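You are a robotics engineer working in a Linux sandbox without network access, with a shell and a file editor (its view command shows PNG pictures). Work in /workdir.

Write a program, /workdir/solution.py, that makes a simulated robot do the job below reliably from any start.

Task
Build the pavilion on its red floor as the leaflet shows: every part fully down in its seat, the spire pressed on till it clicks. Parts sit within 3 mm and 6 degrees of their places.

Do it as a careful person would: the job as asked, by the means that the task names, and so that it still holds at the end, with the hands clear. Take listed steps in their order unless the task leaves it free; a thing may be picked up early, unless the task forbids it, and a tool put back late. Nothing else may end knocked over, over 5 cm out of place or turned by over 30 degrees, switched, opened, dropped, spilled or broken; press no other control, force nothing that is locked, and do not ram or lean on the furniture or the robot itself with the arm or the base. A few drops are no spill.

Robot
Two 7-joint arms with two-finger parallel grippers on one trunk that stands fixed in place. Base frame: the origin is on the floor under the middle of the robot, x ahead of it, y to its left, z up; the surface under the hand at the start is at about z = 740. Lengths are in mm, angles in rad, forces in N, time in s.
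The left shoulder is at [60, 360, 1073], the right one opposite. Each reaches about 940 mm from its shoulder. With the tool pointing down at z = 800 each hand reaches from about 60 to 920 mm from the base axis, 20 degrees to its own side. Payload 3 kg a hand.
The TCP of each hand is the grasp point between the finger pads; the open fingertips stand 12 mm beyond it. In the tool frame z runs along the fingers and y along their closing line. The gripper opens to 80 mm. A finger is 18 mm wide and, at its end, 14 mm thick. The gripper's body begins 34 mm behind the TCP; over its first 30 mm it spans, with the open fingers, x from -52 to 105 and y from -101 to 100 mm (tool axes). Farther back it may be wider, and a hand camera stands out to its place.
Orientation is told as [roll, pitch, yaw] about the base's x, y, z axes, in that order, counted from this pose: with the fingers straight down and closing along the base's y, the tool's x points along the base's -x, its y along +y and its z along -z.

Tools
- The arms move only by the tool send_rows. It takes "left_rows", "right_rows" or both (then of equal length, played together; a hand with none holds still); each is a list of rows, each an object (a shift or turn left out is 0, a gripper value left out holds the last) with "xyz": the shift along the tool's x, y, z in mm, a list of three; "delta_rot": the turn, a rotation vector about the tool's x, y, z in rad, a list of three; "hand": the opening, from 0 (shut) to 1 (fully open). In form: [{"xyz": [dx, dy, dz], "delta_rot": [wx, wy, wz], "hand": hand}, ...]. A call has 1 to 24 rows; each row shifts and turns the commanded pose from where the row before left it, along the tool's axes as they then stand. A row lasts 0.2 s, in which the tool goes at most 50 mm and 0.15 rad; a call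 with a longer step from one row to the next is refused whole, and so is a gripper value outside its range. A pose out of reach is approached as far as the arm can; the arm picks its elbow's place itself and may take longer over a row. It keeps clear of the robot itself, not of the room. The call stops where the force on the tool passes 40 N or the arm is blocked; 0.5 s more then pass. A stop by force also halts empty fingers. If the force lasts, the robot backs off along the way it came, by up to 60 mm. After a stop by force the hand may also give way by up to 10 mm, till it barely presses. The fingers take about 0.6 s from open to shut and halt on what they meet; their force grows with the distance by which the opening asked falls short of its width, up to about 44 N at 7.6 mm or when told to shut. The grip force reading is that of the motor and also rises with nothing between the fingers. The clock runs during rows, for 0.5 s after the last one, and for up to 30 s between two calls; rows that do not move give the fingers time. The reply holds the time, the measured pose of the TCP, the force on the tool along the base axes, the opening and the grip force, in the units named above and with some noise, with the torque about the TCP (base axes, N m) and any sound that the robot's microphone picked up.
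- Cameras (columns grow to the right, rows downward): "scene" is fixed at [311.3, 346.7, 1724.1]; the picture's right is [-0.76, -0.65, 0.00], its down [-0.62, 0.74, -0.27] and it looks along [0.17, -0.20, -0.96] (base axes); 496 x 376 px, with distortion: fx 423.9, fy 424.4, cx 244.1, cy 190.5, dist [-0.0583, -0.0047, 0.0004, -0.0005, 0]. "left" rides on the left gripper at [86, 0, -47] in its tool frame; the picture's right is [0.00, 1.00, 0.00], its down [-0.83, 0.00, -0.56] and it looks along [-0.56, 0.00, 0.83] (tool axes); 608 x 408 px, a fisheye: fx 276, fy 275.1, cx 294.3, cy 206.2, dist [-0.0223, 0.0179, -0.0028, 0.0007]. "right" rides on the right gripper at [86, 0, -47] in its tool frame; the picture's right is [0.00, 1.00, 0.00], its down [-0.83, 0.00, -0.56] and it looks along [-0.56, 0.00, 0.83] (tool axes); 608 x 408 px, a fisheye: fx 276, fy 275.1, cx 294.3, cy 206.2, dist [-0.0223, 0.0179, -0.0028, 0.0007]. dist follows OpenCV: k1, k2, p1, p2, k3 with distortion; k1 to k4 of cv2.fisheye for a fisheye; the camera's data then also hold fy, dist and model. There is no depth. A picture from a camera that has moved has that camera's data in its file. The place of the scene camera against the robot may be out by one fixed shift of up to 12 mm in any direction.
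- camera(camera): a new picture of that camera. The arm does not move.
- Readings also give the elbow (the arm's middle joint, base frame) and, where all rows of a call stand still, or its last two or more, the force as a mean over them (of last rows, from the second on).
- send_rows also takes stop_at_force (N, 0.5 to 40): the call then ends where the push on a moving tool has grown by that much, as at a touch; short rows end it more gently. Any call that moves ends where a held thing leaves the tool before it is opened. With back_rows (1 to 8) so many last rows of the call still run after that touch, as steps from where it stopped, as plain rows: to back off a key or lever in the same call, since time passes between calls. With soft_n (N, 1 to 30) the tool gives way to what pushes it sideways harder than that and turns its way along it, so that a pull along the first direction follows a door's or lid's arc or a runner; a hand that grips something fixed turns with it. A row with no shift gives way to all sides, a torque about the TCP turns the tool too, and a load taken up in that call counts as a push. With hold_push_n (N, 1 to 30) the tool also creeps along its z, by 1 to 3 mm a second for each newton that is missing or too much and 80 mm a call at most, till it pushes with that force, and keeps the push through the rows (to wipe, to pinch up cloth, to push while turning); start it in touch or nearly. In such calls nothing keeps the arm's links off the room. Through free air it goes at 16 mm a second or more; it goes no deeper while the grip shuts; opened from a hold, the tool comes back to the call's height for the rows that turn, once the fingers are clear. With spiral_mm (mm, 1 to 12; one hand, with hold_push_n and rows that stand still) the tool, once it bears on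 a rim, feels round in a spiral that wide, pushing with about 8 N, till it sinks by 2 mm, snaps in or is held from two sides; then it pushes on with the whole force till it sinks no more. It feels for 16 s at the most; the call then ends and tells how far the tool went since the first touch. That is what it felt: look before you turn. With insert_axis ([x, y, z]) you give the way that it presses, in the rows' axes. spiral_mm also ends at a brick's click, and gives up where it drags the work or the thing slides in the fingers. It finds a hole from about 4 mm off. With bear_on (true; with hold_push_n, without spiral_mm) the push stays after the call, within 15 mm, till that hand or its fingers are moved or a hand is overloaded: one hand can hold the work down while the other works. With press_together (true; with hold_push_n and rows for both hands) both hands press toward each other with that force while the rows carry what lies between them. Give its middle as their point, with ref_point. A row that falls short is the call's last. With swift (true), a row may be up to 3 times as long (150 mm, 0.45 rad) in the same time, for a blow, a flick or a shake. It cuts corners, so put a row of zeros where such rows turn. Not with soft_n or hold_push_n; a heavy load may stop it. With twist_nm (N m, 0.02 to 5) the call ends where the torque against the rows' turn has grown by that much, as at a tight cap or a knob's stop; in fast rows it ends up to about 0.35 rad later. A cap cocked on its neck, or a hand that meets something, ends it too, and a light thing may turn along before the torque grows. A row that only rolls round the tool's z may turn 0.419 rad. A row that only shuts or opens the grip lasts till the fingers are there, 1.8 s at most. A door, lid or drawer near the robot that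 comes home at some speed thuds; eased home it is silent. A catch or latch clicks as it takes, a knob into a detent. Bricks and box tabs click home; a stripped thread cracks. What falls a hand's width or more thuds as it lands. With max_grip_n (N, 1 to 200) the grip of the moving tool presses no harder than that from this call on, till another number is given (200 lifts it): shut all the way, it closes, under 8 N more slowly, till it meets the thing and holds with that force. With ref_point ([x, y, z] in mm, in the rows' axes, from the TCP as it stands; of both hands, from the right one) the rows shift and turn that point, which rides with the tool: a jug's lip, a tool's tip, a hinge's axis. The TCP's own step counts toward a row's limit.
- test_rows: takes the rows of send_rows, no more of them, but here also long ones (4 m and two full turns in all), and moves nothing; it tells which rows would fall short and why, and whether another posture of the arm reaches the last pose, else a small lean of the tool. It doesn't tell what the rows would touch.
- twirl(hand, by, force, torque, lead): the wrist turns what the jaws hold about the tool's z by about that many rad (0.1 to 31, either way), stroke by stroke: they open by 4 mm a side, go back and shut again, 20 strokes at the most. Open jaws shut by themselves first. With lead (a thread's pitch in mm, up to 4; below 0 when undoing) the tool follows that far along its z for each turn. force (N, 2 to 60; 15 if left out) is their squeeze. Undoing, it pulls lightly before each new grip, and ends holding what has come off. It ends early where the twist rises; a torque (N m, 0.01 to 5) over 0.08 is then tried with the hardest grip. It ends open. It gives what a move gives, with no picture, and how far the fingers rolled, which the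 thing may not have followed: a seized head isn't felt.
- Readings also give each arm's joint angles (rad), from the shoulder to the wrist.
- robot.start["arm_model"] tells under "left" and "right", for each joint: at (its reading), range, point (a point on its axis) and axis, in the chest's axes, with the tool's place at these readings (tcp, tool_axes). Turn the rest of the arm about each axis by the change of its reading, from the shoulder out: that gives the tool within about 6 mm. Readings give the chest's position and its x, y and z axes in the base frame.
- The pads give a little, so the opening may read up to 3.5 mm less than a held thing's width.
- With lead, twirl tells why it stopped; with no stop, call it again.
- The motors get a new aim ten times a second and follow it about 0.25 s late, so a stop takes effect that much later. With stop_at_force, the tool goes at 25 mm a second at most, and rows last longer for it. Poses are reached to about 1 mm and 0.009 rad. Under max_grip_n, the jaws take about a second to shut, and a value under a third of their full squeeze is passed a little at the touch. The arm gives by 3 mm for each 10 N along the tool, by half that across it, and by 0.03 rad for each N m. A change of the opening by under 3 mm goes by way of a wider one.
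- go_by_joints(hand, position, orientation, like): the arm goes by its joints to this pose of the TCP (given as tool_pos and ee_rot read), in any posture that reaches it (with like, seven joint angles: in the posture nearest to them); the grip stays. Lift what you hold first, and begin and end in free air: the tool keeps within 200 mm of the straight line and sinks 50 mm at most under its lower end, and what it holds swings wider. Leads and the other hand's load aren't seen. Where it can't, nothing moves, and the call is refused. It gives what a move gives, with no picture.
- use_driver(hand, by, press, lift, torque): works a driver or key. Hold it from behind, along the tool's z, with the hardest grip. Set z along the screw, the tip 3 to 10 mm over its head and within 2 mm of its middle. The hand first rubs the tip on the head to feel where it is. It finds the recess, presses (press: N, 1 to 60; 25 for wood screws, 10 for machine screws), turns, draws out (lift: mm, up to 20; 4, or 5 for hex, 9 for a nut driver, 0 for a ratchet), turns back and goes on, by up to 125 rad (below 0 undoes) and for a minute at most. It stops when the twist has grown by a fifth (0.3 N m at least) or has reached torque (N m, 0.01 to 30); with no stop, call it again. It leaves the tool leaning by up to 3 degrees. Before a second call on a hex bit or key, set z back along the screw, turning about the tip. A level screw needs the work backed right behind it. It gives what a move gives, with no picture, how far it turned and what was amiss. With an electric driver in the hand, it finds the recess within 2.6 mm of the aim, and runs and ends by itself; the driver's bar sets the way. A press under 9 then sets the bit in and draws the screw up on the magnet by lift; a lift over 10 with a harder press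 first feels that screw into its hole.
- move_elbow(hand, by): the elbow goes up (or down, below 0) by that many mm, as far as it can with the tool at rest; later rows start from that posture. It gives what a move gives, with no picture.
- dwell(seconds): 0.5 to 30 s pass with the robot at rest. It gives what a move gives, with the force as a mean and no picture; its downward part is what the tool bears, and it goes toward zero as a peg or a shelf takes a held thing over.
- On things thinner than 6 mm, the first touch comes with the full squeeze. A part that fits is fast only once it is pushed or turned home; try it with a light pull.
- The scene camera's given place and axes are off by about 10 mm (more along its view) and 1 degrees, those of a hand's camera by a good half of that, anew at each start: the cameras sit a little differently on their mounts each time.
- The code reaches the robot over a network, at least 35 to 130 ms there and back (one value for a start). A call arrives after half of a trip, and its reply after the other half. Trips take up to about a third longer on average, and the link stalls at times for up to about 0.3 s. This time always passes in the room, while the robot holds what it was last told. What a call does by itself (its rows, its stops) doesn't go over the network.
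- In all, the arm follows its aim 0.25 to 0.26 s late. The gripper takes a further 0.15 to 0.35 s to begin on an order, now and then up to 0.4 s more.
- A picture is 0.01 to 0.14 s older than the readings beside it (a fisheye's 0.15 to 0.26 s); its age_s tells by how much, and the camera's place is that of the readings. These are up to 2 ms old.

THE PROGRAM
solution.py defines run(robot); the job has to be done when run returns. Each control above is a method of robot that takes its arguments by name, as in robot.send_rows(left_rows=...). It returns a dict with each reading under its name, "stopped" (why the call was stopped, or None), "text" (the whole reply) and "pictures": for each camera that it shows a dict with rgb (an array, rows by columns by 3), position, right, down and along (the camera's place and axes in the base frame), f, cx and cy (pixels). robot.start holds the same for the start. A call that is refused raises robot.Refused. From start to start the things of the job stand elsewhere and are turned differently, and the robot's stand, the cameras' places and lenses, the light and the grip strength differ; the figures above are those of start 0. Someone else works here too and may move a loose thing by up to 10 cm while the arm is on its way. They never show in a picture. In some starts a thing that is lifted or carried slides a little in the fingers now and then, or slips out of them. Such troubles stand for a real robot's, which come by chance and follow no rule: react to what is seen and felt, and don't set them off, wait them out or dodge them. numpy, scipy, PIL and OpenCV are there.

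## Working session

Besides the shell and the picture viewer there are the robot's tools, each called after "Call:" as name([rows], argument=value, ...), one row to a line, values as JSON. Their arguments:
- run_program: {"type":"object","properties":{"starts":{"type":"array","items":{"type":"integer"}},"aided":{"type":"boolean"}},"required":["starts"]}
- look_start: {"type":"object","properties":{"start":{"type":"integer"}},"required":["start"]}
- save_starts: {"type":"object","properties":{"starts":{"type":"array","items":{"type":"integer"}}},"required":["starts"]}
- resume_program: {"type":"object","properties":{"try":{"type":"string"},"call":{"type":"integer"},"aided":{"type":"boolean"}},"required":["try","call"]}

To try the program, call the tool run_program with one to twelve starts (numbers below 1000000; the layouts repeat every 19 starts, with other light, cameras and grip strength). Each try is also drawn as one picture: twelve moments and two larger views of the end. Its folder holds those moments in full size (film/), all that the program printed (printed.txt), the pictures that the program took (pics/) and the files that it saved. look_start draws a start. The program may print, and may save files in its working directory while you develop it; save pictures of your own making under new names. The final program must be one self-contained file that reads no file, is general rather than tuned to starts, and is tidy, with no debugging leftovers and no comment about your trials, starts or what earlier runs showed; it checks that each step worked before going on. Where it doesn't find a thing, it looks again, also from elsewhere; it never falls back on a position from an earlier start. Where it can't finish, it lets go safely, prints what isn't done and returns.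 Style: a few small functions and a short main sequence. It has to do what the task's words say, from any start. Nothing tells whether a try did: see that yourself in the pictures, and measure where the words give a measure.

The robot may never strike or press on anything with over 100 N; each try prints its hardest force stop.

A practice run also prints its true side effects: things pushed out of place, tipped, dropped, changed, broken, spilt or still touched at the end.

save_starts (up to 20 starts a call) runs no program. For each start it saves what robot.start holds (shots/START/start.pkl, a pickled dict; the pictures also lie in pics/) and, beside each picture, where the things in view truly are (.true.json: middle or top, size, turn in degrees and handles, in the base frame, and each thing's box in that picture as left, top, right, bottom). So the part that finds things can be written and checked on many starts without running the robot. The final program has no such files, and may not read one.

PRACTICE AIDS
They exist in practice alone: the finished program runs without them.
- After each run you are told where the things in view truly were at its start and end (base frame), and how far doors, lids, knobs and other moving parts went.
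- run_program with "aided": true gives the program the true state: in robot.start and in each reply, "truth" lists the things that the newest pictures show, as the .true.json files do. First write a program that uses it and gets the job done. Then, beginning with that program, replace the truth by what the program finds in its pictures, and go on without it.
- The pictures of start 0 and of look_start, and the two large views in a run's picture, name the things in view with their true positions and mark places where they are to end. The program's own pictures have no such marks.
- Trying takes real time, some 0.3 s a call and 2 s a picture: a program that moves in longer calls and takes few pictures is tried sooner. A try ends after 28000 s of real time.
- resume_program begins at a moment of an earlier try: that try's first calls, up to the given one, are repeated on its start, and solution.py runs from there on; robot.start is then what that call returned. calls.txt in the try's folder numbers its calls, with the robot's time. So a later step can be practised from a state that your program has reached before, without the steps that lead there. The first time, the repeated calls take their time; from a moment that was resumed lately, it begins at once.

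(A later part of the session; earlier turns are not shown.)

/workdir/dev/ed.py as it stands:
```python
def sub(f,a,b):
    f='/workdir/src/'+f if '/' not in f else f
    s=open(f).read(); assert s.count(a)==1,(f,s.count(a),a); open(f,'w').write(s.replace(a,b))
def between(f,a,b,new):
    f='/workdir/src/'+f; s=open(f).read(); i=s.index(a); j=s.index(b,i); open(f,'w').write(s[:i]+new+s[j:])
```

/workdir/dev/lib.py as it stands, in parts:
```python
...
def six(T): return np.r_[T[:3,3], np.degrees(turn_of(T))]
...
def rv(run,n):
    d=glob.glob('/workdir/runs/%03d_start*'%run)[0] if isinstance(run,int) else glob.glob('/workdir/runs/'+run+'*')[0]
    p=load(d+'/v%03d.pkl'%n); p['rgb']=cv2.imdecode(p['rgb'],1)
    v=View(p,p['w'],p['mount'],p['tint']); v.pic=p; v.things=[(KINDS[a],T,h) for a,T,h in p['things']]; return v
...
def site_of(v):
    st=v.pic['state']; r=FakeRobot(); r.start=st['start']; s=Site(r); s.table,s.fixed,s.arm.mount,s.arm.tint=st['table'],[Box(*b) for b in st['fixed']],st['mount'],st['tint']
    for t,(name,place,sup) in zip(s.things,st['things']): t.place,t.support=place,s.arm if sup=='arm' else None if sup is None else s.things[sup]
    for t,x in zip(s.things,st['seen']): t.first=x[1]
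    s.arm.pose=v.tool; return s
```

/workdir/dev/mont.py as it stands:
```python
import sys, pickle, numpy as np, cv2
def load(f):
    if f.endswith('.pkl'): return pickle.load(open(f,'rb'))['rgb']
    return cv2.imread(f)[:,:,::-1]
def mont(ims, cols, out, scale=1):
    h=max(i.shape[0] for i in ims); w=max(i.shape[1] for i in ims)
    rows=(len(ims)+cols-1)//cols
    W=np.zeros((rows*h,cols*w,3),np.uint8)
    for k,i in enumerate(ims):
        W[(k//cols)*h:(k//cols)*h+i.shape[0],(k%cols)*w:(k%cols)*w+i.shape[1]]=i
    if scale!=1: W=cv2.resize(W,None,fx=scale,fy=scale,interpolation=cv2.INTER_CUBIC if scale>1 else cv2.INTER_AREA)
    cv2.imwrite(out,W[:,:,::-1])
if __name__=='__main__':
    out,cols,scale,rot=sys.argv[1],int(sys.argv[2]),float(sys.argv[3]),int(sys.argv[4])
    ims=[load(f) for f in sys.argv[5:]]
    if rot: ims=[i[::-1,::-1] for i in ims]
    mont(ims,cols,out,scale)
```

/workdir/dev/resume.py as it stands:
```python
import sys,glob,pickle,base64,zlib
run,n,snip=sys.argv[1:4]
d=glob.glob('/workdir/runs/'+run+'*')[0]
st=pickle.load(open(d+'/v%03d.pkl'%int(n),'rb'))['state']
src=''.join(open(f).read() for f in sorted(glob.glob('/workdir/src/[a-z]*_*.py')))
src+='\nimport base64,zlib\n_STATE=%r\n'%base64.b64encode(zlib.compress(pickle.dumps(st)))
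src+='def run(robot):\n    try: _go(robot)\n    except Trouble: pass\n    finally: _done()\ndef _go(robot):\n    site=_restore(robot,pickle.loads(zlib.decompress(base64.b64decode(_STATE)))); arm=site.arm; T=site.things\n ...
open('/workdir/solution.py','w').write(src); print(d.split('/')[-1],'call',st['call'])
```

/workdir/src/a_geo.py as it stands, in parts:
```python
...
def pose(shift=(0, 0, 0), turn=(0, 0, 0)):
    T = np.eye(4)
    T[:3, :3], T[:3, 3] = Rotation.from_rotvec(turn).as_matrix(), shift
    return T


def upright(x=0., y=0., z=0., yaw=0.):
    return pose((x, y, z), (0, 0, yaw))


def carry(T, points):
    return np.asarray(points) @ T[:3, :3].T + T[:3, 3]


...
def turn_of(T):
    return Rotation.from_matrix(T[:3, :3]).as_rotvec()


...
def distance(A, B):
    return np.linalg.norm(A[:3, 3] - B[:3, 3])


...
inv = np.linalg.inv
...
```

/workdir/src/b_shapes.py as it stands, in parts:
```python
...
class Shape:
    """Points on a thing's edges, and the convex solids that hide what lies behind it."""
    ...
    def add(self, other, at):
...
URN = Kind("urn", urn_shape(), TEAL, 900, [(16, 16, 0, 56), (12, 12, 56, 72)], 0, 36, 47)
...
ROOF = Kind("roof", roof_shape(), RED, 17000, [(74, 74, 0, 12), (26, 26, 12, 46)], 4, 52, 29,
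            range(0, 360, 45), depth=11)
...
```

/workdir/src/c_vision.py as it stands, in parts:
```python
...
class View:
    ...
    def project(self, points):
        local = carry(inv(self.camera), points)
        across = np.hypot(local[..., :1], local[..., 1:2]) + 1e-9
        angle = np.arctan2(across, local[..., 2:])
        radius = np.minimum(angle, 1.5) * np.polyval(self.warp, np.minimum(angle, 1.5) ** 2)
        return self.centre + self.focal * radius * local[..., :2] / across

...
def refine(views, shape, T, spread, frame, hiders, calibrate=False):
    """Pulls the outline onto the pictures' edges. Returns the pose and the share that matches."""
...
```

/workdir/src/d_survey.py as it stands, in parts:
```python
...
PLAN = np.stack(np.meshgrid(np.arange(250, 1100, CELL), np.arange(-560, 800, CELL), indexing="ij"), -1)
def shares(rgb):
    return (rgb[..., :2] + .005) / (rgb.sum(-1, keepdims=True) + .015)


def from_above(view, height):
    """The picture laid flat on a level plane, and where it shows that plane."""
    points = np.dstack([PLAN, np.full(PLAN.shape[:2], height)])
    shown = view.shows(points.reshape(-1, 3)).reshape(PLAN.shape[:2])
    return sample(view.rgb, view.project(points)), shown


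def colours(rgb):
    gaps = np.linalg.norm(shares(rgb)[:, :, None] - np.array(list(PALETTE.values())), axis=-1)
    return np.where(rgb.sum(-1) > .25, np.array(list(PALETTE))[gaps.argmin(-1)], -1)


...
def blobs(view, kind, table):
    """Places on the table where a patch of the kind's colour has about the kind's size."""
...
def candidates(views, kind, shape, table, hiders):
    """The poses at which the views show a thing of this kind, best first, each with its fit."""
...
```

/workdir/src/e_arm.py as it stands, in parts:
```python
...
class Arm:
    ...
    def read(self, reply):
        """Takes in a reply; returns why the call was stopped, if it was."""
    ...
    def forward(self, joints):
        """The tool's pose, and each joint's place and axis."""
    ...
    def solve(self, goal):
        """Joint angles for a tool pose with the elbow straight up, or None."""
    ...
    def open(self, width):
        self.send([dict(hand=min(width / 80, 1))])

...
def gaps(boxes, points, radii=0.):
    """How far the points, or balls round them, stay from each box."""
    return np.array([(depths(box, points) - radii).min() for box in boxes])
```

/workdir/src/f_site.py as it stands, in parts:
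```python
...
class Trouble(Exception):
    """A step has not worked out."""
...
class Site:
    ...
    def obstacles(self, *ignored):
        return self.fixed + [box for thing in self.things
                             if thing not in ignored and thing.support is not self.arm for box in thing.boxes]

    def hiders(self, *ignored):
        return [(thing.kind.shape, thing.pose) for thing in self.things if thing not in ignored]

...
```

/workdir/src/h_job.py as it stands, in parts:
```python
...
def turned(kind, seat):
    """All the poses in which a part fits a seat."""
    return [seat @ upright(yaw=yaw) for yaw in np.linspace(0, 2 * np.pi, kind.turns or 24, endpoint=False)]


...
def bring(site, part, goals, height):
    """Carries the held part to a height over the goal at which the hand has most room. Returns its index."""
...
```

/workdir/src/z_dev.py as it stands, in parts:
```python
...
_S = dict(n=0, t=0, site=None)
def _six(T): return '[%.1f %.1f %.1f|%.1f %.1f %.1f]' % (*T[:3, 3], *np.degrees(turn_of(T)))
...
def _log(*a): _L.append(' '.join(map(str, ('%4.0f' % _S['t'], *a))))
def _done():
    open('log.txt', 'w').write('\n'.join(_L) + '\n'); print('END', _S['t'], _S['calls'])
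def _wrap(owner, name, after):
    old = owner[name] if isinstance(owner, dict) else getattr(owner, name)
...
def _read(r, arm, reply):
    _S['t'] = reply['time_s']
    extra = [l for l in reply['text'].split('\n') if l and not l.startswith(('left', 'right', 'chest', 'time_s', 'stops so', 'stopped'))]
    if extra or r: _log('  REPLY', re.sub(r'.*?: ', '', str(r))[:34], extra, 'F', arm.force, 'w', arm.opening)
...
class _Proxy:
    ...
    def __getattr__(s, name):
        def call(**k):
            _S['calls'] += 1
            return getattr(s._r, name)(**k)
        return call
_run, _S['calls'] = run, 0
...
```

View /tmp/v/a.png

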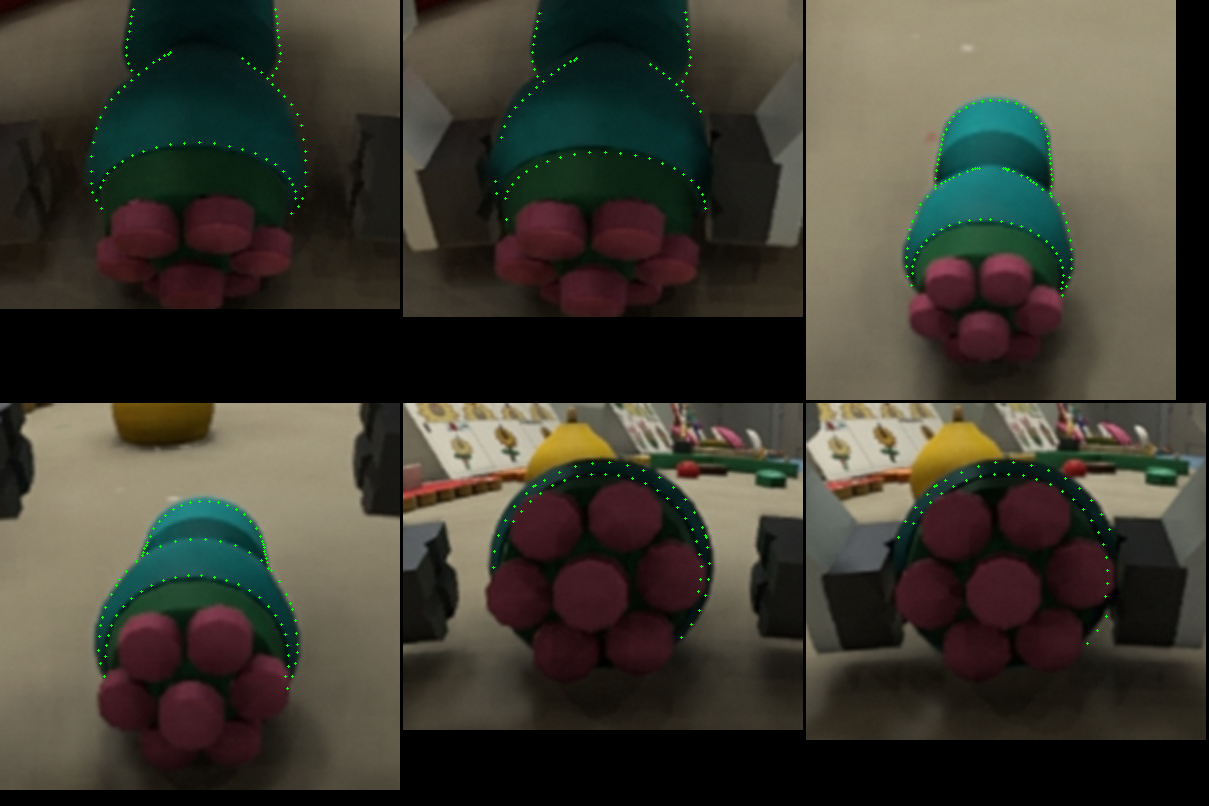

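View /tmp/v/b.png

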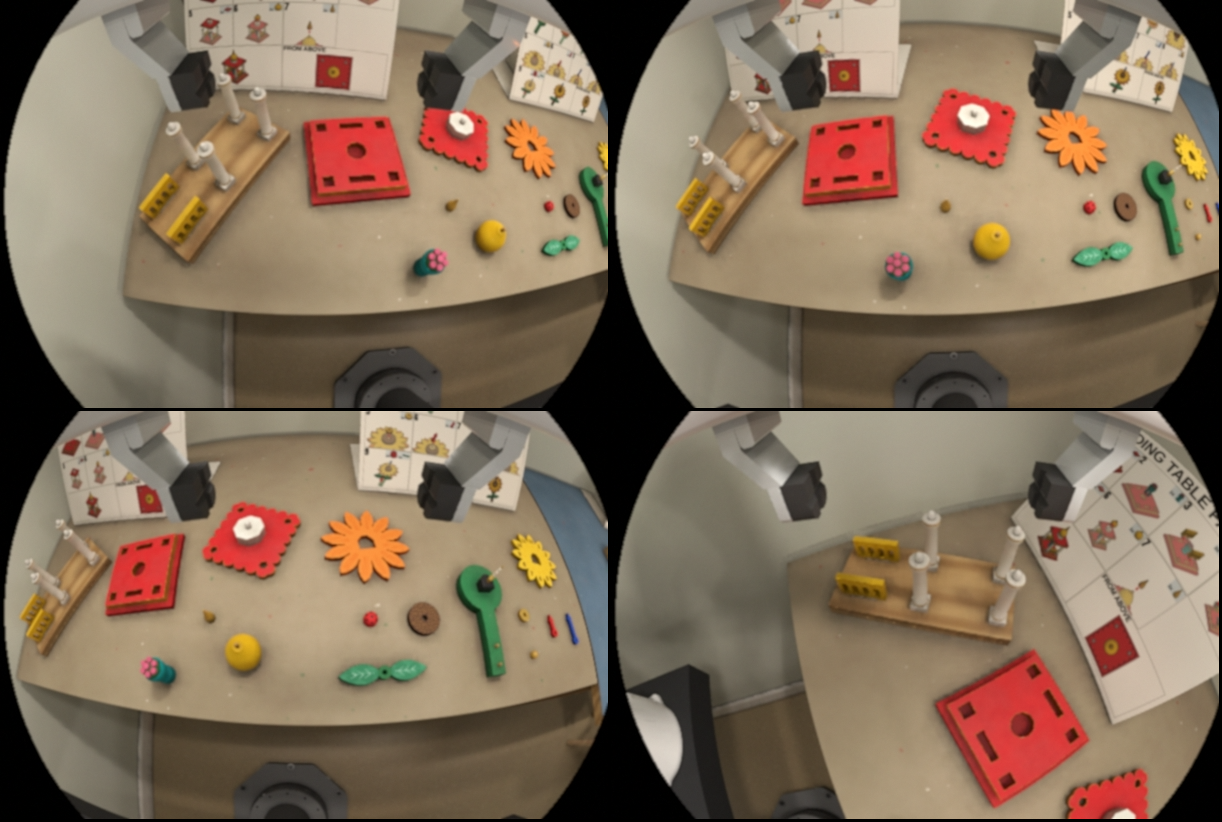

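```bash
cd /workdir && cat > /tmp/s.py <<'EOF'
exec(open('/workdir/dev/lib.py').read())
s=site_of(rv('026_start59',10)); ims=[]
V=[rv('026_start59',n) for n in (1,2,3,4,9,10,11,12)]
for v in V:
    v.rgb=v.pic['rgb']/(255*np.float32(s.arm.tint)); v.mount=s.arm.mount
    flat,shown=from_above(v,740+.45*72); C=colours(flat); near=np.linalg.norm(PLAN-(461,137),axis=-1)<30
    print({int(k):int(((C==k)&near&shown).sum()*9) for k in np.unique(C[near])},[ (p.mean(0).round(),len(p)*9) for p in blobs(v,URN,740)])
    px=v.project(np.array([[461,137,760.],[461,137,780]])).round().astype(int)
    for p in px:
        if 0<=p[1]<408 and 0<=p[0]<608: print('    ',v.rgb[p[1],p[0]],shares(v.rgb[p[1],p[0]]))
print(s.arm.tint)
print([(T[:2,3],round(f,2)) for T,f in candidates(V[:4],URN,URN.shape,740,s.hiders(s.things[2]))])
print(refine(V[:4],URN.shape,upright(461,137,740),[3,3,0,0,0,0],upright(461,137,740),()))
EOF
python3 /tmp/s.py
```

```text
{-4: 720, -3: 81, -1: 1215, 2: 486, 3: 342} [(array([457., 148.]), 450)]
     [0.09 0.24 0.24] [0.15 0.42]
     [0.61 0.34 0.5 ] [0.42 0.24]
{-4: 702, -3: 72, -1: 1647, 2: 72, 3: 351} []
     [0.42 0.29 0.35] [0.4  0.27]
     [0.42 0.27 0.34] [0.41 0.27]
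{-4: 594, -3: 189, -1: 954, 2: 756, 3: 351} [(array([458., 126.]), 738)]
     [0.07 0.35 0.41] [0.09 0.42]
     [0.43 0.32 0.38] [0.38 0.28]
{-1: 0} []
{-1: 0} []
{-1: 9} []
{-4: 747, -3: 153, -1: 1332, 2: 351, 3: 261} [(array([458., 125.]), 324)]
     [0.5  0.34 0.45] [0.39 0.27]
     [0.62 0.37 0.53] [0.41 0.24]
{-4: 720, -3: 99, -1: 1521, 2: 216, 3: 288} []
     [0.37 0.24 0.31] [0.4  0.27]
     [0.44 0.28 0.37] [0.4  0.26]
[1.24 1.09 0.87]
[(array([460.99, 137.07]), np.float64(0.5)), (array([460.99, 137.1 ]), np.float64(0.49))]
(array([[  1.  ,   0.  ,   0.  , 460.99],
       [  0.  ,   1.  ,   0.  , 137.06],
       [  0.  ,   0.  ,   1.  , 740.  ],
       [  0.  ,   0.  ,   0.  ,   1.  ]]), np.float64(0.4971909769144644))
```

```bash
cd /workdir && grep -v "find \|held" runs/026_start57/log.txt | awk '/GRIP railing/{f++} f==3' | cut -c1-150 | head -30; echo ======; grep -v "find \|held" runs/026_start61/log.txt | awk '/GRIP railing/{f++} f==2' | grep -v swing| cut -c1-150 | sed -n '6,30p'; echo ...; grep -v "held" runs/026_start61/log.txt | awk '/GRIP roof/{f++} f==1' | cut -c1-150 | head -42; grep -A12 "GRIP spire" runs/026_start61/log.txt | grep -v swing | cut -c1-150 | head -24
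```

```text
 218 GRIP railing 2.9 at [470.  443.3 748. ] tilt 0 h [ 0.  0. 47.] yaw,pitch [  2.2 -22.9   0. ]
 226   swing [470. 350. 866.] err 0.7
 228   swing [470.  443.3 866. ] err 0.9
 228   v35 spot railing 0.97 d [-1.1  0.2  0.   0.   0.  -0.3] [468.9 443.6 748. ]
 231   v36 spot railing 0.94 d [-0.8  0.2  0.   0.   0.   0.1] [468.1 443.8 748. ]
 234   v37 spot railing 0.78 d [-0.4 -1.3  0.   0.   0.  -2.2] [467.6 442.5 748. ]
 238   closed 9.8 [-0.5  0.2 -0.2]
 238   v38 spot railing 0.74 d [-0.4 -1.8  0.   0.   0.  -2.5] [467.2 440.7 748. ]
 242 TROUBLE the hand has no room to put the railing down
 245   REPLY the arm was blocked; the commanded ['the left forearm leant on something, up to 11 N'] F [0.4 0.3 0.2] w 9.8
 249   swing [ 480.  300. 1080.] err 0.4
 252   swing [ 480.  100. 1080.] err 1.1
 255   swing [ 480. -100. 1080.] err 1.0
 259   swing [ 560.  330. 1050.] err 1.1
 259 TROUBLE the hand has no room to put the railing down
 267   swing [ 480.  300. 1080.] err 0.5
 270   swing [ 480.  100. 1080.] err 1.5
 272   swing [ 480. -100. 1080.] err 0.9
 276   swing [ 560.  330. 1050.] err 1.1
 283   swing [608.5  90.8 827.3] err 0.4
 288   REPLY the force on the tool changed by a [] F [0.9 1.  0.1] w 9.8
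 291 SET DOWN [609.4  88.9 740. ]
 291 ROOM []
======
 160   v30 spot railing 0.94 d [-0.4  0.1  0.   0.   0.   0.6] [611.6 438.2 748. ]
 168   v32 spot floor 0.93 d [ 0.4 -0.2  0.   0.   0.   0. ] [705.6 203.7 740. ]
 168   misfit 0.40 34.9 0.003 [ 0.2 -0.3]
 171   v33 spot floor 0.93 d [0.1 0.2 0.  0.  0.  0. ] [705.7 203.8 740. ]
 171   misfit 1.13 10.6 0.003 [-1.1 -0.3]
 173   v34 spot floor 0.95 d [ 0.2 -0.   0.   0.   0.   0.1] [705.9 203.8 740. ]
 173   misfit 0.71 1.1 0.003 [-0.2 -0.7]
 176   PROBE F [-1.6  0.5  3.3] [-1.2 -0.3 -1.8]
 177   v35 spot floor 0.94 d [ 0.7 -0.1  0.   0.   0.  -0.1] [706.6 203.7 740. ]
 177   misfit 1.19 -0.3 0.003 [1.1 0.3]
 180   PROBE F [-0.7  0.   2.1] [-0.1 -0.2 -1.3]
 181   REPLY the force on the tool changed by a [] F [-0.1  0.1  1. ] w 9.7
 181   misfit 0.11 13.2 0.004 [-0.1 -0. ]
 182   v36 spot floor 0.94 d [ 0.1 -0.1  0.   0.   0.  -0.1] [706.8 203.5 740. ]
 182   misfit 0.83 0.3 0.003 [0.5 0.7]
 184   PROBE F [-0.8  0.6  4. ] [-0.4 -0.3 -2. ]
 185   v37 spot floor 0.95 d [ 0.8  0.   0.   0.   0.  -0. ] [707.6 203.6 740. ]
 185   misfit 0.89 0.3 0.004 [-0.8 -0.5]
 188   PROBE F [ 0.1 -1.   1.5] [-0.6 -0.2 -1. ]
 190   REPLY the force on the tool changed by a [] F [0.3 0.2 0.7] w 9.7
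 190   misfit 1.23 -0.1 0.005 [ 1.2 -0.4]
 193   v38 spot railing 1.00 d [-0.1 -0.8  0.   0.   0.  -0.1] [698.1 253.9 753. ]
 193 GRIP pillar 0.1 at [705.2 376.3 748. ] tilt 0 h [ 0.  0. 98.] yaw,pitch [52.  0.  0.]
 198   v39 spot pillar 0.70 d [0.1 0.3 0.  0.  0.  1.1] [705.3 376.5 748. ]
 201   v40 spot pillar 0.83 d [-0.2 -0.1  0.   0.   0.  -0.3] [705.2 376.4 748. ]
...
 389 GRIP roof 0.7 at [773.3 -32.3 740. ] tilt 0 h [-0.  0. 29.] yaw,pitch [138.8  11.5   0. ]
 394   swing [749.8 262.8 978. ] err 0.4
 396   swing [773.3 -32.3 978. ] err 1.1
 397   swing [773.3 -32.3 848. ] err 0.3
 397   v75 spot roof 0.96 d [-0.4 -0.   0.   0.   0.  -0.1] [772.9 -32.3 740. ]
 400   v76 spot roof 0.98 d [0.  0.2 0.  0.  0.  0. ] [772.9 -32.1 740. ]
 403   v77 spot roof 0.96 d [-0.5 -0.1  0.   0.   0.  -0. ] [772.5 -32.2 740. ]
 408   closed 51.8 [-0.4  0.2 -0.1]
 408   v78 spot roof 0.97 d [-0.3 -0.4  0.   0.   0.  -0.2] [772.1 -32.6 740. ]
 416   swing [ 773.3  -31.9 1049.3] err 0.6
 419   REPLY the arm was blocked (forearm on so ['the left forearm leant on something, up to 80 N', 'hardest press of base, trunk or arm so far: 31 N'
 419   swing [ 708.7  203.4 1049.3] err 77.7
 419 TROUBLE the arm was stopped on its way
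 421   REPLY None ['hardest press of base, trunk or arm so far: 31 N'] F [ 0.7 -0.5 -0.2] w 51.8
 427   REPLY None ['hardest press of base, trunk or arm so far: 31 N'] F [ 0.4 -0.2 -0.9] w 51.8
 427   swing [ 480.  300. 1080.] err 0.6
 430   REPLY None ['hardest press of base, trunk or arm so far: 31 N'] F [-0.3 -0.1 -0.4] w 51.8
 430   swing [ 480.  100. 1080.] err 1.0
 432   REPLY None ['hardest press of base, trunk or arm so far: 31 N'] F [0.2 0.8 0.5] w 51.8
 432   swing [ 480. -100. 1080.] err 0.7
 435   REPLY None ['hardest press of base, trunk or arm so far: 31 N'] F [ 0.4 -0.8 -0.2] w 51.8
 435   swing [ 560.  330. 1050.] err 1.8
 435 find floor False [708.7 202.8 740.0|0.0 0.0 100.6]
 435 find block True [701.5 413.1 740.0|0.0 0.0 -82.9]
 435 find dome False [595.2 -196.5 740.0|0.0 0.0 0.0]
 435 find spire True [752.8 298.9 740.0|0.0 0.0 0.0]
 460   REPLY None ['hardest press of base, trunk or arm so far: 31 N'] F [ 0.1 -0.3  0. ] w 51.8
 460   swing [ 640.  250. 1060.] err 1.1
 462   REPLY None ['hardest press of base, trunk or arm so far: 31 N'] F [ 1.  -0.1 -0.5] w 51.8
 462   swing [ 640.    0. 1060.] err 0.9
 465   REPLY None ['hardest press of base, trunk or arm so far: 31 N'] F [ 0.   0.3 -0.2] w 51.8
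 465   swing [ 450.  -50. 1060.] err 0.5
 468   REPLY None ['hardest press of base, trunk or arm so far: 31 N'] F [0.2 0.5 0.2] w 51.8
 468   swing [ 420.  200. 1060.] err 0.6
 468 find floor False [708.7 202.8 740.0|0.0 0.0 100.6]
 468 find dome True [595.8 -196.0 740.0|0.0 0.0 0.0]
 478   REPLY None ['hardest press of base, trunk or arm so far: 31 N'] F [-0.7  0.4 -0.9] w 51.8
 478   swing [709.3 202.8 958. ] err 0.6
 478   v88 spot floor 0.62 d [-0. -0.  0.  0.  0.  0.] [708.7 202.7 740. ]
 478   misfit 0.66 34.9 0.003 [-0.6 -0.1]
 482   REPLY None ['hardest press of base, trunk or arm so far: 31 N'] F [ 0.3  0.6 -0.7] w 51.8
 482   v89 spot floor 0.56 d [ 0.3 -0.1  0.   0.   0.  -0.1] [709.  202.6 740. ]
 534 GRIP spire 160.6 at [752.8 298.9 740. ] tilt 0 h [ 0.   0.  18.3] yaw,pitch [30.  45.8  0. ]
 534 TROUBLE the hand has no room for the spire
 543   REPLY None ['hardest press of base, trunk or arm so far: 31 N'] F [-0.8 -0.6 -0.3] w 74.6
 545   REPLY None ['hardest press of base, trunk or arm so far: 31 N'] F [ 0.3 -0.4 -0.1] w 74.6
 548   REPLY None ['hardest press of base, trunk or arm so far: 31 N'] F [-0.2  0.5 -0.6] w 74.6
 550   REPLY None ['hardest press of base, trunk or arm so far: 31 N'] F [ 0.2 -1.  -0.4] w 74.6
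 553   REPLY None ['hardest press of base, trunk or arm so far: 31 N'] F [ 0.8  0.4 -0.3] w 74.6
 556   REPLY None ['hardest press of base, trunk or arm so far: 31 N'] F [ 0.1 -0.2  0.3] w 74.6
 556 find floor True [709.4 202.8 740.0|0.0 0.0 100.6]
--
 571 GRIP spire 0.9 at [632.3 -16.4 740. ] tilt 0 h [ 0.   0.  15.5] yaw,pitch [45. -0.  0.]
 582   REPLY None ['hardest press of base, trunk or arm so far: 31 N'] F [-0.2  0.2  0. ] w 38.4
 587   REPLY None ['hardest press of base, trunk or arm so far: 31 N'] F [-1.1  0.2  0.3] w 38.4
 588   REPLY None ['hardest press of base, trunk or arm so far: 31 N'] F [ 0.  -0.8  0.3] w 38.4
 588   v108 spot spire 1.00 d [-0.2 -0.2  0.   0.   0.  -0. ] [632.1 -16.6 740. ]
 591   REPLY None ['hardest press of base, trunk or arm so far: 31 N'] F [0.8 0.  0.7] w 38.4
 591   v109 spot spire 0.99 d [ 0.1 -0.1  0.   0.   0.  -0. ] [632.3 -16.6 740. ]
 594   REPLY None ['hardest press of base, trunk or arm so far: 31 N'] F [-0.3  0.5 -0.5] w 38.4
 594   v110 spot spire 0.99 d [-0.2  0.2  0.   0.   0.  -0. ] [632.1 -16.4 740. ]
 596   REPLY None ['hardest press of base, trunk or arm so far: 31 N'] F [0.4 0.  0.9] w 38.4
 598   REPLY None ['hardest press of base, trunk or arm so far: 31 N'] F [ 0.6  0.  -0.3] w 16.5
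```

```bash
cd /workdir && grep -v "find \|swing\|misfit" runs/026_start62/log.txt | awk '/GRIP dome/{f++} f>=1&&f<4' | cut -c1-150 | head -48; grep -h "snap" runs/026*/log.txt -A1 | grep misfit | awk '{printf "%s ",$4}'; echo; grep -h "GRIP spire" runs/026*/log.txt | cut -c1-120
```

```text
 498 GRIP dome 0.6 at [580.8 -22.6 740. ] tilt 0 h [-1.4 -1.4 22.8] yaw,pitch [-135.    34.4   -0. ]
 507   v89 spot dome 0.81 d [-0.1 -0.5  0.   0.   0.   0. ] [580.7 -23.1 740. ]
 510   v90 spot dome 0.83 d [ 0.1 -0.1  0.   0.   0.   0. ] [580.8 -23.2 740. ]
 514   v91 spot dome 0.88 d [-0.1 -0.4  0.   0.   0.   0. ] [580.7 -23.5 740. ]
 518   closed 53.5 [-0.8 -0.3  0.9]
 518   v92 spot dome 0.83 d [ 0.5 -0.8  0.   0.   0.   0. ] [581.2 -24.3 740. ]
 521   v93 held dome
 524   REPLY the held thing left the tool; the  [] F [-0.1  0.5 -1.3] w 8.7
 526 TROUBLE the dome slipped out of the fingers
 543   spots [[586.0, 48.0, 767.0], [612.0, 39.0, 750.0]]
 558    standing_fits [99, 100, 101] ('0.30', '[591.9 46.3 740.0|0.0 0.0 0.0]')
 558    toppled_fits [99, 100, 101] ('0.87', '[583.5 30.6 775.0|-103.9 -82.0 -58.4]')
 558 SEEK dome [583.5  30.6 775. ] tilt 121
 558 GRIP dome 4.9 at [583.5  30.6 775. ] tilt 121 h [ 3.7 -1.  18.3] yaw,pitch [-97.2  -7.5  12.9]
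 593   v102 spot dome 0.98 d [-0.1 -0.   0.   0.   0.   0.1] [583.4  30.5 775. ]
 596   v103 spot dome 0.97 d [ 0.   0.   0.   0.  -0.   0.2] [583.4  30.5 775. ]
 600   v104 spot dome 0.66 d [ 0.5 -0.7  0.  -0.   0.  -0.3] [583.9  29.9 775. ]
 604   closed 51.7 [-0.7 -0.3 -0.4]
 604   v105 spot dome 0.62 d [ 0.1 -0.5  0.  -0.  -0.  -0.3] [583.9  29.4 775. ]
 608   v106 held dome SLID [ 1.6  0.  -2.3] [ 0.  -0.7 -0.2]
 610   v107 held dome
 615   REPLY the force on the tool changed by a [] F [ 0.  -0.6  0.9] w 51.7
 618 SET DOWN [575.5 -47.8 776.7]
 639   spots [[576.0, -30.0, 769.0], [600.0, -42.0, 751.0]]
 652    standing_fits [112, 113, 114] ('0.32', '[581.0 -33.5 740.0|0.0 0.0 0.0]')
 652    toppled_fits [112, 113, 114] ('0.90', '[575.3 -48.4 774.7|-103.2 -82.5 -58.1]')
 652 SEEK dome [574.9 -48.5 775.4] tilt 121
 652 GRIP dome 4.1 at [574.9 -48.5 775.4] tilt 121 h [ 0.  0. 20.] yaw,pitch [-103.4  -29.7    0. ]
 683   v115 spot dome 1.00 d [ 0.4  1.   0.   0.  -0.   0.2] [575.3 -47.5 775.4]
 686   v116 spot dome 0.94 d [ 0.   0.1  0.  -0.   0.  -0.1] [575.4 -47.4 775.4]
 690   v117 spot dome 0.60 d [ 0.2 -0.8  0.  -0.   0.   0.1] [575.5 -48.2 775.4]
 694   closed 53.5 [ 0.3 -0.1  0. ]
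 694   v118 spot dome 0.56 d [-0.2 -0.1  0.  -0.   0.  -0.8] [575.4 -48.3 775.4]
 698   v119 held dome SLID [ 0.7  0.2 -1.4] [ 0.  -0.4 -0.3]
 706   v120 held dome
 711   REPLY the force on the tool changed by a [] F [-0.3  0.8 -0.4] w 53.5
 714 SET DOWN [538.4 -21.3 752.7]
 735   spots [[535.0, -22.0, 766.0], [562.0, -31.0, 749.0]]
 749    standing_fits [125, 126, 127] ('0.74', '[538.7 -24.6 740.0|0.0 0.0 0.0]')
 749    toppled_fits [125, 126, 127]
 749 SEEK dome [538.7 -24.6 740. ] tilt 0
-1.0 -0.9 -1.0 -0.9 -1.2 -0.6 -1.1 -1.1 -1.3 
 600 GRIP spire 0.9 at [562.7 -60.9 740. ] tilt 0 h [ 0.   0.  15.5] yaw,pitch [-45.  -0.   0.]
 454 GRIP spire 1.0 at [553.8 127.5 740. ] tilt 0 h [ 0.   0.  15.5] yaw,pitch [ 0. -0.  0.]
 534 GRIP spire 160.6 at [752.8 298.9 740. ] tilt 0 h [ 0.   0.  18.3] yaw,pitch [30.  45.8  0. ]
 571 GRIP spire 0.9 at [632.3 -16.4 740. ] tilt 0 h [ 0.   0.  15.5] yaw,pitch [45. -0.  0.]
 792 GRIP spire 0.9 at [500.1 149.5 740. ] tilt 0 h [ 0.   0.  15.5] yaw,pitch [-15.  -0.  -0.]
 449 GRIP spire 1.1 at [494.7 252.8 740. ] tilt 0 h [ 0.   0.  15.5] yaw,pitch [15.  0.  0.]
 520 GRIP spire 0.9 at [494.6 -95.9 740. ] tilt 0 h [ 0.   0.  15.5] yaw,pitch [135.  -0.  -0.]
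 468 GRIP spire 1.7 at [706.5  58.  740. ] tilt 0 h [ 0.  0. 17.] yaw,pitch [-15.   11.5   0. ]
 493 GRIP spire 0.9 at [341.4 -53.  740. ] tilt 0 h [ 0.   0.  15.5] yaw,pitch [120.  -0.   0.]
 590 GRIP spire 1.0 at [422.4 182.9 740. ] tilt 0 h [ 0.   0.  15.5] yaw,pitch [-0. -0. -0.]
```

```bash
cd /workdir && grep -l "leant" runs/*/log.txt; ls runs/026_start61 | grep -v "^v" ; ls runs/026_start61/film; head -3 runs/026_start61/calls.txt; awk '$0 ~ / 41[0-9]\./ || / 42[0-9]\./' runs/026_start61/calls.txt | cut -c1-300; grep "leant" runs/026_start61/log.txt runs/026_start57/log.txt; cat > /tmp/s.py <<'EOF'
exec(open('/workdir/dev/lib.py').read())
for run,n in (('026_start61',79),('026_start57',39)):
    v=rv(run,n); s=site_of(v); print(run,'call',v.pic['state']['call'],six(v.tool))
    for b in s.fixed: print(six(b.pose),b.half)
    q=s.arm.solve(v.tool); print(q); print(s.arm.forward(q)[1].round())
print(s.arm.limits)
EOF
python3 /tmp/s.py
```

```text
runs/026_start57/log.txt
runs/026_start61/log.txt
calls.txt
film
film.png
log.txt
pics
printed.txt
solution.py
00_0s.png
01_29s.png
02_80s.png
03_107s.png
04_136s.png
05_173s.png
06_207s.png
07_258s.png
08_326s.png
09_405s.png
10_510s.png
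11_621s.png
1 1.2 s send_rows
2 4.7 s send_rows
3 5.4 s send_rows
250 411.1 s send_rows
251 411.6 s camera
252 415.9 s go_by_joints
253 419.0 s send_rows
254 420.7 s send_rows
255 426.8 s go_by_joints
256 427.2 s camera
257 429.7 s go_by_joints
runs/026_start61/log.txt: 419   REPLY the arm was blocked (forearm on so ['the left forearm leant on something, up to 80 N', 'hardest press of base, trunk or arm so far: 31 N'] F [-0.3  0.6 -0.2] w 51.8
runs/026_start57/log.txt: 245   REPLY the arm was blocked; the commanded ['the left forearm leant on something, up to 11 N'] F [0.4 0.3 0.2] w 9.8
026_start61 call 251 [773.26 -31.9  829.29 163.6  -62.1   16.23]
[  0.   0. 237.   0.   0.   0.] (2000, 2000, 500)
[ 676. 1049.  740.    0.    0.   90.] (500, 2000, 2000)
[1001.07 -518.    846.7     0.     26.93    0.  ] (40, 230, 165)
[1013.07   79.    846.7     0.     26.93    0.  ] (40, 230, 165)
[ 0.5   1.08  0.    1.04  0.07  0.82 -3.41]
[[  60.  360. 1073.]
 [  60.  360. 1073.]
 [ 306.  227. 1221.]
 [ 340.  209. 1148.]
 [ 665.   33. 1015.]
 [ 665.   33. 1015.]
 [ 759.  -18.  927.]]
026_start57 call 110 [467.98 442.54 854.97   0.05 156.78  -0.29]
[  0.   0. 237.   0.   0.   0.] (2000, 2000, 500)
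[ 526. 1049.  740.    0.    0.   90.] (500, 2000, 2000)
[ 848.07 -545.    846.7     0.     26.93    0.  ] (40, 230, 165)
[839.32 241.99 846.7    0.67  26.92  -2.81] (40, 230, 165)
[ 0.    0.13  0.    2.61  1.86  0.   -1.86]
[[  60.  360. 1073.]
 [  60.  360. 1073.]
 [ 100.  360. 1386.]
 [ 182.  360. 1376.]
 [ 409.  359. 1055.]
 [ 409.  359. 1055.]
 [ 428.  443.  947.]]
[[-2.78 -1.65 -2.78  0.62 -2.78 -0.5  -3.57]
 [ 2.78  1.65  2.78  2.96  2.78  3.04  2.  ]]
```

View /workdir/runs/026_start61/film.png

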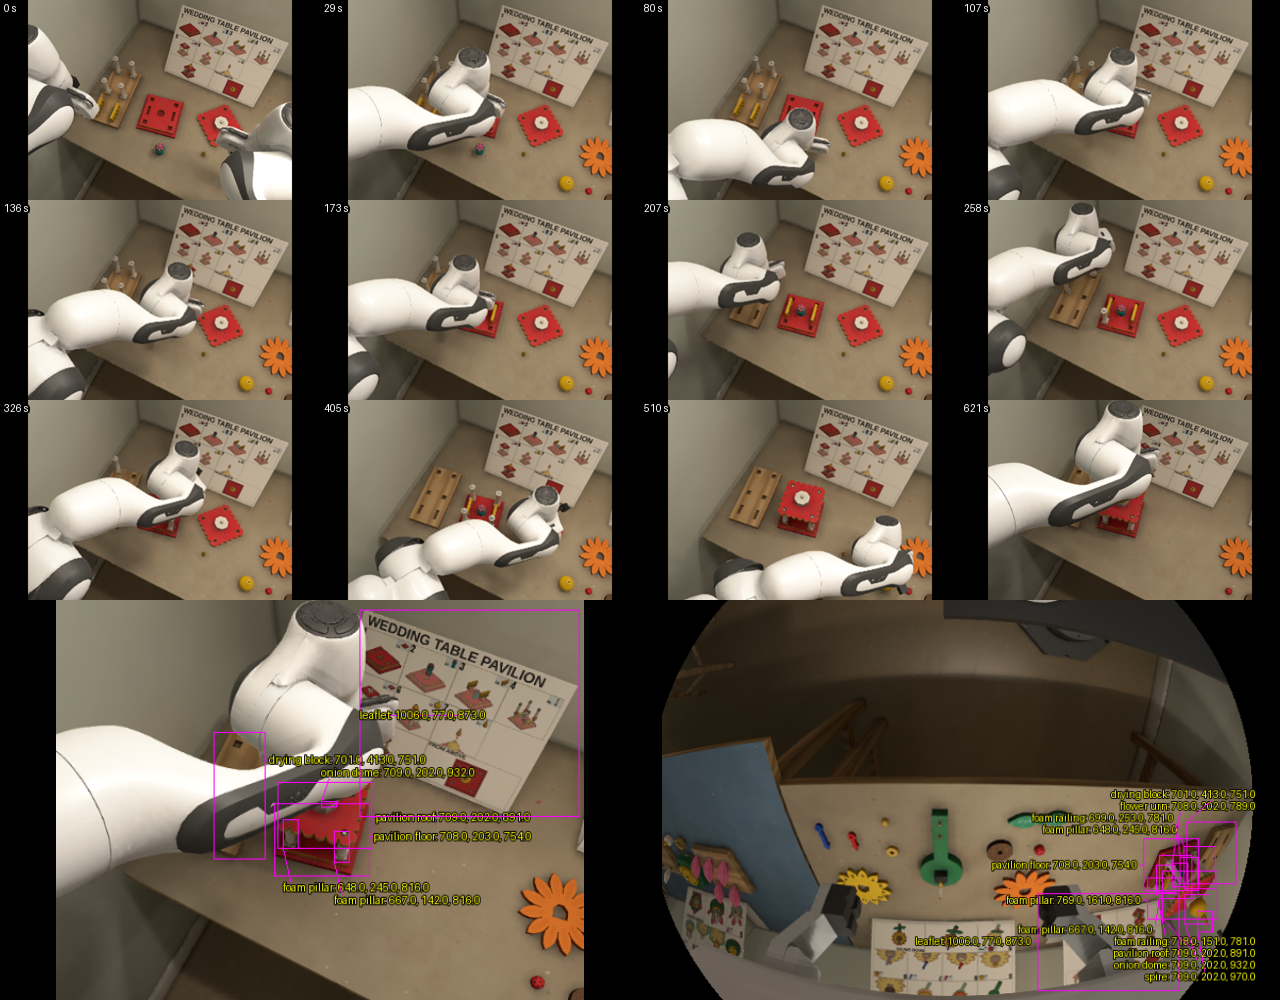

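```bash
cd /workdir && python3 - <<'EOF'
exec(open('/workdir/dev/ed.py').read())
sub('z_dev.py','''            _S['calls'] += 1
            return getattr(s._r, name)(**k)
''','''            try: r = getattr(s._r, name)(**k)
            except s.Refused as e:
                _log('  REFUSED', name, e, np.round(k.get('like', 0), 2).tolist(), np.round(_S['site'].arm.joints, 2).tolist()); raise
            _S['calls'] += 1
            if 'left_elbow' in r and name != 'camera':
                q = np.array(r['left_joint angles']); _Q.append((r['time_s'], name, q, r['left_elbow'], k.get('like')))
            return r
''')
sub('z_dev.py',"_L = []","_L, _Q = [], []")
sub('z_dev.py',"def _done():\n","def _done():\n    pickle.dump(_Q, open('q.pkl', 'wb'))\n")
sub('z_dev.py',"'stops so', 'stopped'))","'stops so', 'stopped', 'hardest press'))")
EOF
cat > /tmp/snip.py <<'EOF'
np.set_printoptions(precision=2)
old=arm.move
def move(goal,*a,**k):
    print('straight to',_six(goal),'from',arm.joints,'want',arm.solve(goal))
    A=arm.aim; ch=inv(A)@goal
    for s in np.arange(1,5)/6:
        r=old(A@pose(ch[:3,3]*s,turn_of(ch)*s)); print(s,arm.joints,_Q[-1][3],r)
    raise Trouble('x')
arm.move=move
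bring(site,T[3],turned(ROOF,T[0].pose@upright(z=128)),61)
EOF
python3 dev/resume.py 026_start61 79 /tmp/snip.py
```

```text
026_start61 call 251
```

Call:
resume_program(try="026_start61", call=251)

```text
start 61: the program ran to its end; ended at 421 s after 7 calls; force stops 0; side effects: pv roof is still touched; picture: runs/027_start61/film.png
truly, at the start (base frame, mm): pavilion floor middle [705.0, 204.0, 754.0], turned -80.0 degrees; foam pillar middle [696.0, 448.0, 811.0], turned -83.0 degrees; foam pillar middle [705.0, 377.0, 811.0], turned -83.0 degrees; foam pillar middle [806.0, 462.0, 811.0], turned -83.0 degrees; foam pillar middle [814.0, 390.0, 811.0], turned -83.0 degrees; foam railing middle [612.0, 438.0, 776.0], turned -83.0 degrees; foam railing middle [621.0, 367.0, 776.0], turned -83.0 degrees; flower urn middle [569.0, 141.0, 776.0], turned 104.0 degrees; pavilion roof middle [773.0, -32.0, 763.0], turned 49.0 degrees; onion dome middle [595.0, -197.0, 770.0], turned 177.0 degrees; spire middle [632.0, -16.0, 758.0], turned 140.0 degrees; foam ladybird middle [607.0, -285.0, 749.0], turned -90.0 degrees; leaf pair middle [522.0, -300.0, 746.0], turned -96.0 degrees; large petal ring middle [752.0, -290.0, 745.0], turned -82.0 degrees; seed disc middle [607.0, -375.0, 746.0], turned -90.0 degrees; drying block middle [701.0, 413.0, 751.0], turned -83.0 degrees
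truly, at the end (base frame, mm): pavilion floor middle [708.0, 203.0, 754.0], turned -79.0 degrees; foam pillar middle [769.0, 161.0, 816.0], turned 9.0 degrees; foam pillar middle [648.0, 245.0, 816.0], turned -80.0 degrees; foam pillar middle [749.0, 263.0, 816.0], turned 10.0 degrees; foam pillar middle [666.0, 142.0, 816.0], turned -79.0 degrees; foam railing middle [699.0, 253.0, 781.0], turned -79.0 degrees; foam railing middle [718.0, 151.0, 781.0], turned -79.0 degrees; flower urn middle [708.0, 202.0, 789.0], turned 100.0 degrees; pavilion roof middle [730.0, 123.0, 1043.0], turned 23.0 degrees; onion dome middle [595.0, -197.0, 770.0], turned 177.0 degrees; spire middle [632.0, -16.0, 758.0], turned 140.0 degrees; leaflet middle [1006.0, 77.0, 873.0], turned -90.0 degrees; drying block middle [701.0, 413.0, 751.0], turned -83.0 degrees
straight to [708.7 203.4 1049.4|132.3 -110.0 13.0] from [ 0.49  0.88  0.01  0.84  0.05  1.23 -3.39] want [0.19 0.34 0.   1.69 0.21 1.05 1.85]
0.16666666666666666 [ 0.43  0.71  0.04  1.12  0.06  1.12 -3.55] [301.6, 244.6, 1257.8] None
0.3333333333333333 [ 0.21  0.63  0.27  1.28 -0.06  1.08 -3.64] [300.8, 285.9, 1280.1] None
0.5 [-0.21  0.66  0.76  1.42 -0.36  1.08 -3.64] [308.4, 353.0, 1289.1] None
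0.6666666666666666 [-0.53  0.8   1.16  1.5  -0.65  1.16 -3.64] [313.0, 422.6, 1270.4] None
END 421.3 257
```

```bash
cd /workdir; grep REFUSED runs/027_start61/log.txt | cut -c1-500
```

```text
 416   REFUSED go_by_joints it found no way there; nothing moved [0.19, 0.34, 0.0, 1.69, 0.21, 1.05, 1.85] [0.49, 0.88, 0.0, 0.84, 0.05, 1.23, -3.39]
```

```bash
cd /workdir && cat > dev/t28.py <<'EOF'
exec(open('/workdir/dev/lib.py').read())
for run in sys.argv[1:]:
    s=site_of(rv(run,9)); 
    if run=='026_start59': s=site_of(rv(run,14)); s.things[2].place=upright(461,137,740)
    V=[rv(run,n) for n in range(1,5)]
    for v in V: v.rgb=v.pic['rgb']/(255*np.float32(s.arm.tint)); v.mount=s.arm.mount
    out=[]
    for t in s.things[:6]:
        fam=[o for o in s.things if o.base is t]; shape=Shape()
        for o in fam: shape.add(o.kind.shape,inv(t.pose)@o.pose)
        C=candidates(V,t.kind,shape,s.table,s.hiders(*fam)); O=s.obstacles(*fam)
        good=[f for T,f in C if distance(T,t.pose)<6 and (t.kind.turns!=1 or T[:3,0]@t.pose[:3,0]>0)]
        bad=[f for T,f in C if distance(T,t.pose)>=6 and gaps(O,carry(T,[(0,0,10)])).min()>0]
        out.append('%s %.2f/%.2f'%(t.kind.name[:2],max(good,default=0),max(bad,default=0)))
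    print(run[4:],' '.join(out),flush=True)
EOF
R=$(ls runs | grep "^02[146]_"); (python3 dev/t28.py $(echo "$R" | head -11) > /tmp/a.txt & python3 dev/t28.py $(echo "$R" | tail -11) > /tmp/b.txt; wait); cat /tmp/a.txt /tmp/b.txt
```

```text
start19 fl 0.93/0.00 bl 0.73/0.18 ur 0.75/0.25 ro 0.95/0.00 do 0.72/0.00 sp 0.97/0.39
start24 fl 0.92/0.00 bl 0.75/0.11 ur 0.83/0.24 ro 0.95/0.00 do 0.72/0.22 sp 0.90/0.63
start25 fl 0.91/0.00 bl 0.72/0.00 ur 0.63/0.22 ro 0.94/0.00 do 0.73/0.00 sp 0.98/0.48
start27 fl 0.88/0.00 bl 0.71/0.20 ur 0.58/0.00 ro 0.92/0.00 do 0.63/0.00 sp 0.95/0.56
start32 fl 0.92/0.00 bl 0.68/0.00 ur 0.58/0.24 ro 0.93/0.00 do 0.71/0.17 sp 0.96/0.39
start36 fl 0.92/0.00 bl 0.67/0.10 ur 0.65/0.22 ro 0.94/0.00 do 0.70/0.00 sp 0.98/0.54
start25 fl 0.91/0.00 bl 0.72/0.00 ur 0.61/0.21 ro 0.94/0.00 do 0.74/0.00 sp 0.98/0.46
start46 fl 0.85/0.00 bl 0.67/0.00 ur 0.54/0.00 ro 0.89/0.00 do 0.53/0.00 sp 0.97/0.41
start51 fl 0.89/0.00 bl 0.68/0.00 ur 0.57/0.15 ro 0.93/0.00 do 0.69/0.00 sp 0.98/0.38
start55 fl 0.92/0.00 bl 0.73/0.11 ur 0.73/0.18 ro 0.94/0.16 do 0.69/0.00 sp 0.98/0.60
start57 fl 0.89/0.00 bl 0.68/0.15 ur 0.69/0.00 ro 0.95/0.00 do 0.63/0.22 sp 0.95/0.43
start58 fl 0.90/0.00 bl 0.72/0.15 ur 0.57/0.24 ro 0.92/0.00 do 0.68/0.00 sp 0.95/0.56
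start59 fl 0.90/0.00 bl 0.70/0.22 ur 0.50/0.00 ro 0.91/0.00 do 0.57/0.41 sp 0.97/0.31
start60 fl 0.95/0.00 bl 0.75/0.00 ur 0.69/0.22 ro 0.95/0.00 do 0.76/0.00 sp 0.98/0.44
start61 fl 0.95/0.00 bl 0.74/0.14 ur 0.72/0.25 ro 0.96/0.00 do 0.78/0.00 sp 0.98/0.50
start62 fl 0.91/0.00 bl 0.66/0.29 ur 0.69/0.00 ro 0.93/0.00 do 0.61/0.15 sp 0.90/0.47
start63 fl 0.90/0.00 bl 0.72/0.11 ur 0.62/0.00 ro 0.95/0.14 do 0.72/0.00 sp 0.98/0.36
start64 fl 0.90/0.00 bl 0.73/0.17 ur 0.53/0.00 ro 0.95/0.00 do 0.67/0.46 sp 0.86/0.59
start66 fl 0.97/0.00 bl 0.75/0.12 ur 0.87/0.28 ro 0.95/0.00 do 0.71/0.30 sp 0.92/0.59
start67 fl 0.95/0.00 bl 0.75/0.20 ur 0.64/0.21 ro 0.96/0.00 do 0.73/0.00 sp 0.98/0.42
start68 fl 0.92/0.49 bl 0.73/0.00 ur 0.72/0.24 ro 0.95/0.00 do 0.70/0.00 sp 0.95/0.38
start69 fl 0.89/0.00 bl 0.73/0.00 ur 0.64/0.17 ro 0.93/0.00 do 0.69/0.00 sp 0.89/0.42
```

```bash
cd /workdir && for d in runs/02[146]_*; do echo -n "$(( $(grep -c swing $d/log.txt) - $(grep -c go_by_joints $d/calls.txt) )) "; done; echo; cat runs/02[146]_*/log.txt | grep -B1 swing | grep REPLY | grep -v "REPLY None" | cut -c8-110 | sort | uniq -c; cat runs/02[146]_*/log.txt | grep swing | awk '$NF>2.0' | wc -l;  cat runs/02[146]_*/log.txt | grep swing | awk '$NF>3.0' | head; cat runs/02[46]_*/log.txt | grep REPLY | sed 's/.*REPLY//; s/F \[.*//' | sort | uniq -c | sort -rn | cut -c1-200
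```

```text
0 0 0 0 0 0 0 0 0 0 0 0 0 0 1 0 0 0 0 0 0 0 
      1 REPLY stopped (left hand): the held thing left the tool; the commanded pose  ['heard: thud'] F [ 0.2 -0
      1 REPLY the arm was blocked (forearm on so ['the left forearm leant on something, up to 80 N', 'hardest p
      1 REPLY the arm was blocked; the commanded ['the left forearm leant on something, up to 11 N'] F [0.4 0.3
      1 REPLY the held thing left the tool; the  [] F [-0.1  0.5 -1.3] w 8.7
      1 REPLY the held thing left the tool; the  [] F [-0.2 -0.5  0. ] w 0.0
      1 REPLY the held thing left the tool; the  [] F [-0.6  0.2  0.1] w 5.8
9
 642   swing [585.5  -1.1 945.2] err 129.9
 419   swing [ 708.7  203.4 1049.3] err 77.7
    143  the force on the tool changed by a [] 
     60  None ['hardest press of base, trunk or arm so far: 31 N'] 
     11  the force on the tool changed by a ['heard: snap'] 
      5  the held thing left the tool; the  [] 
      3  the force on the tool changed by a ['hardest press of base, trunk or arm so far: 31 N'] 
      1  the force on the tool changed by a ['heard: snap', 'hardest press of base, trunk or arm so far: 31 N'] 
      1  the arm was blocked; the commanded ['the left forearm leant on something, up to 11 N'] 
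      1  the arm was blocked (forearm on so ['the left forearm leant on something, up to 80 N', 'hardest press of base, trunk or arm so far: 31 N'] 
```

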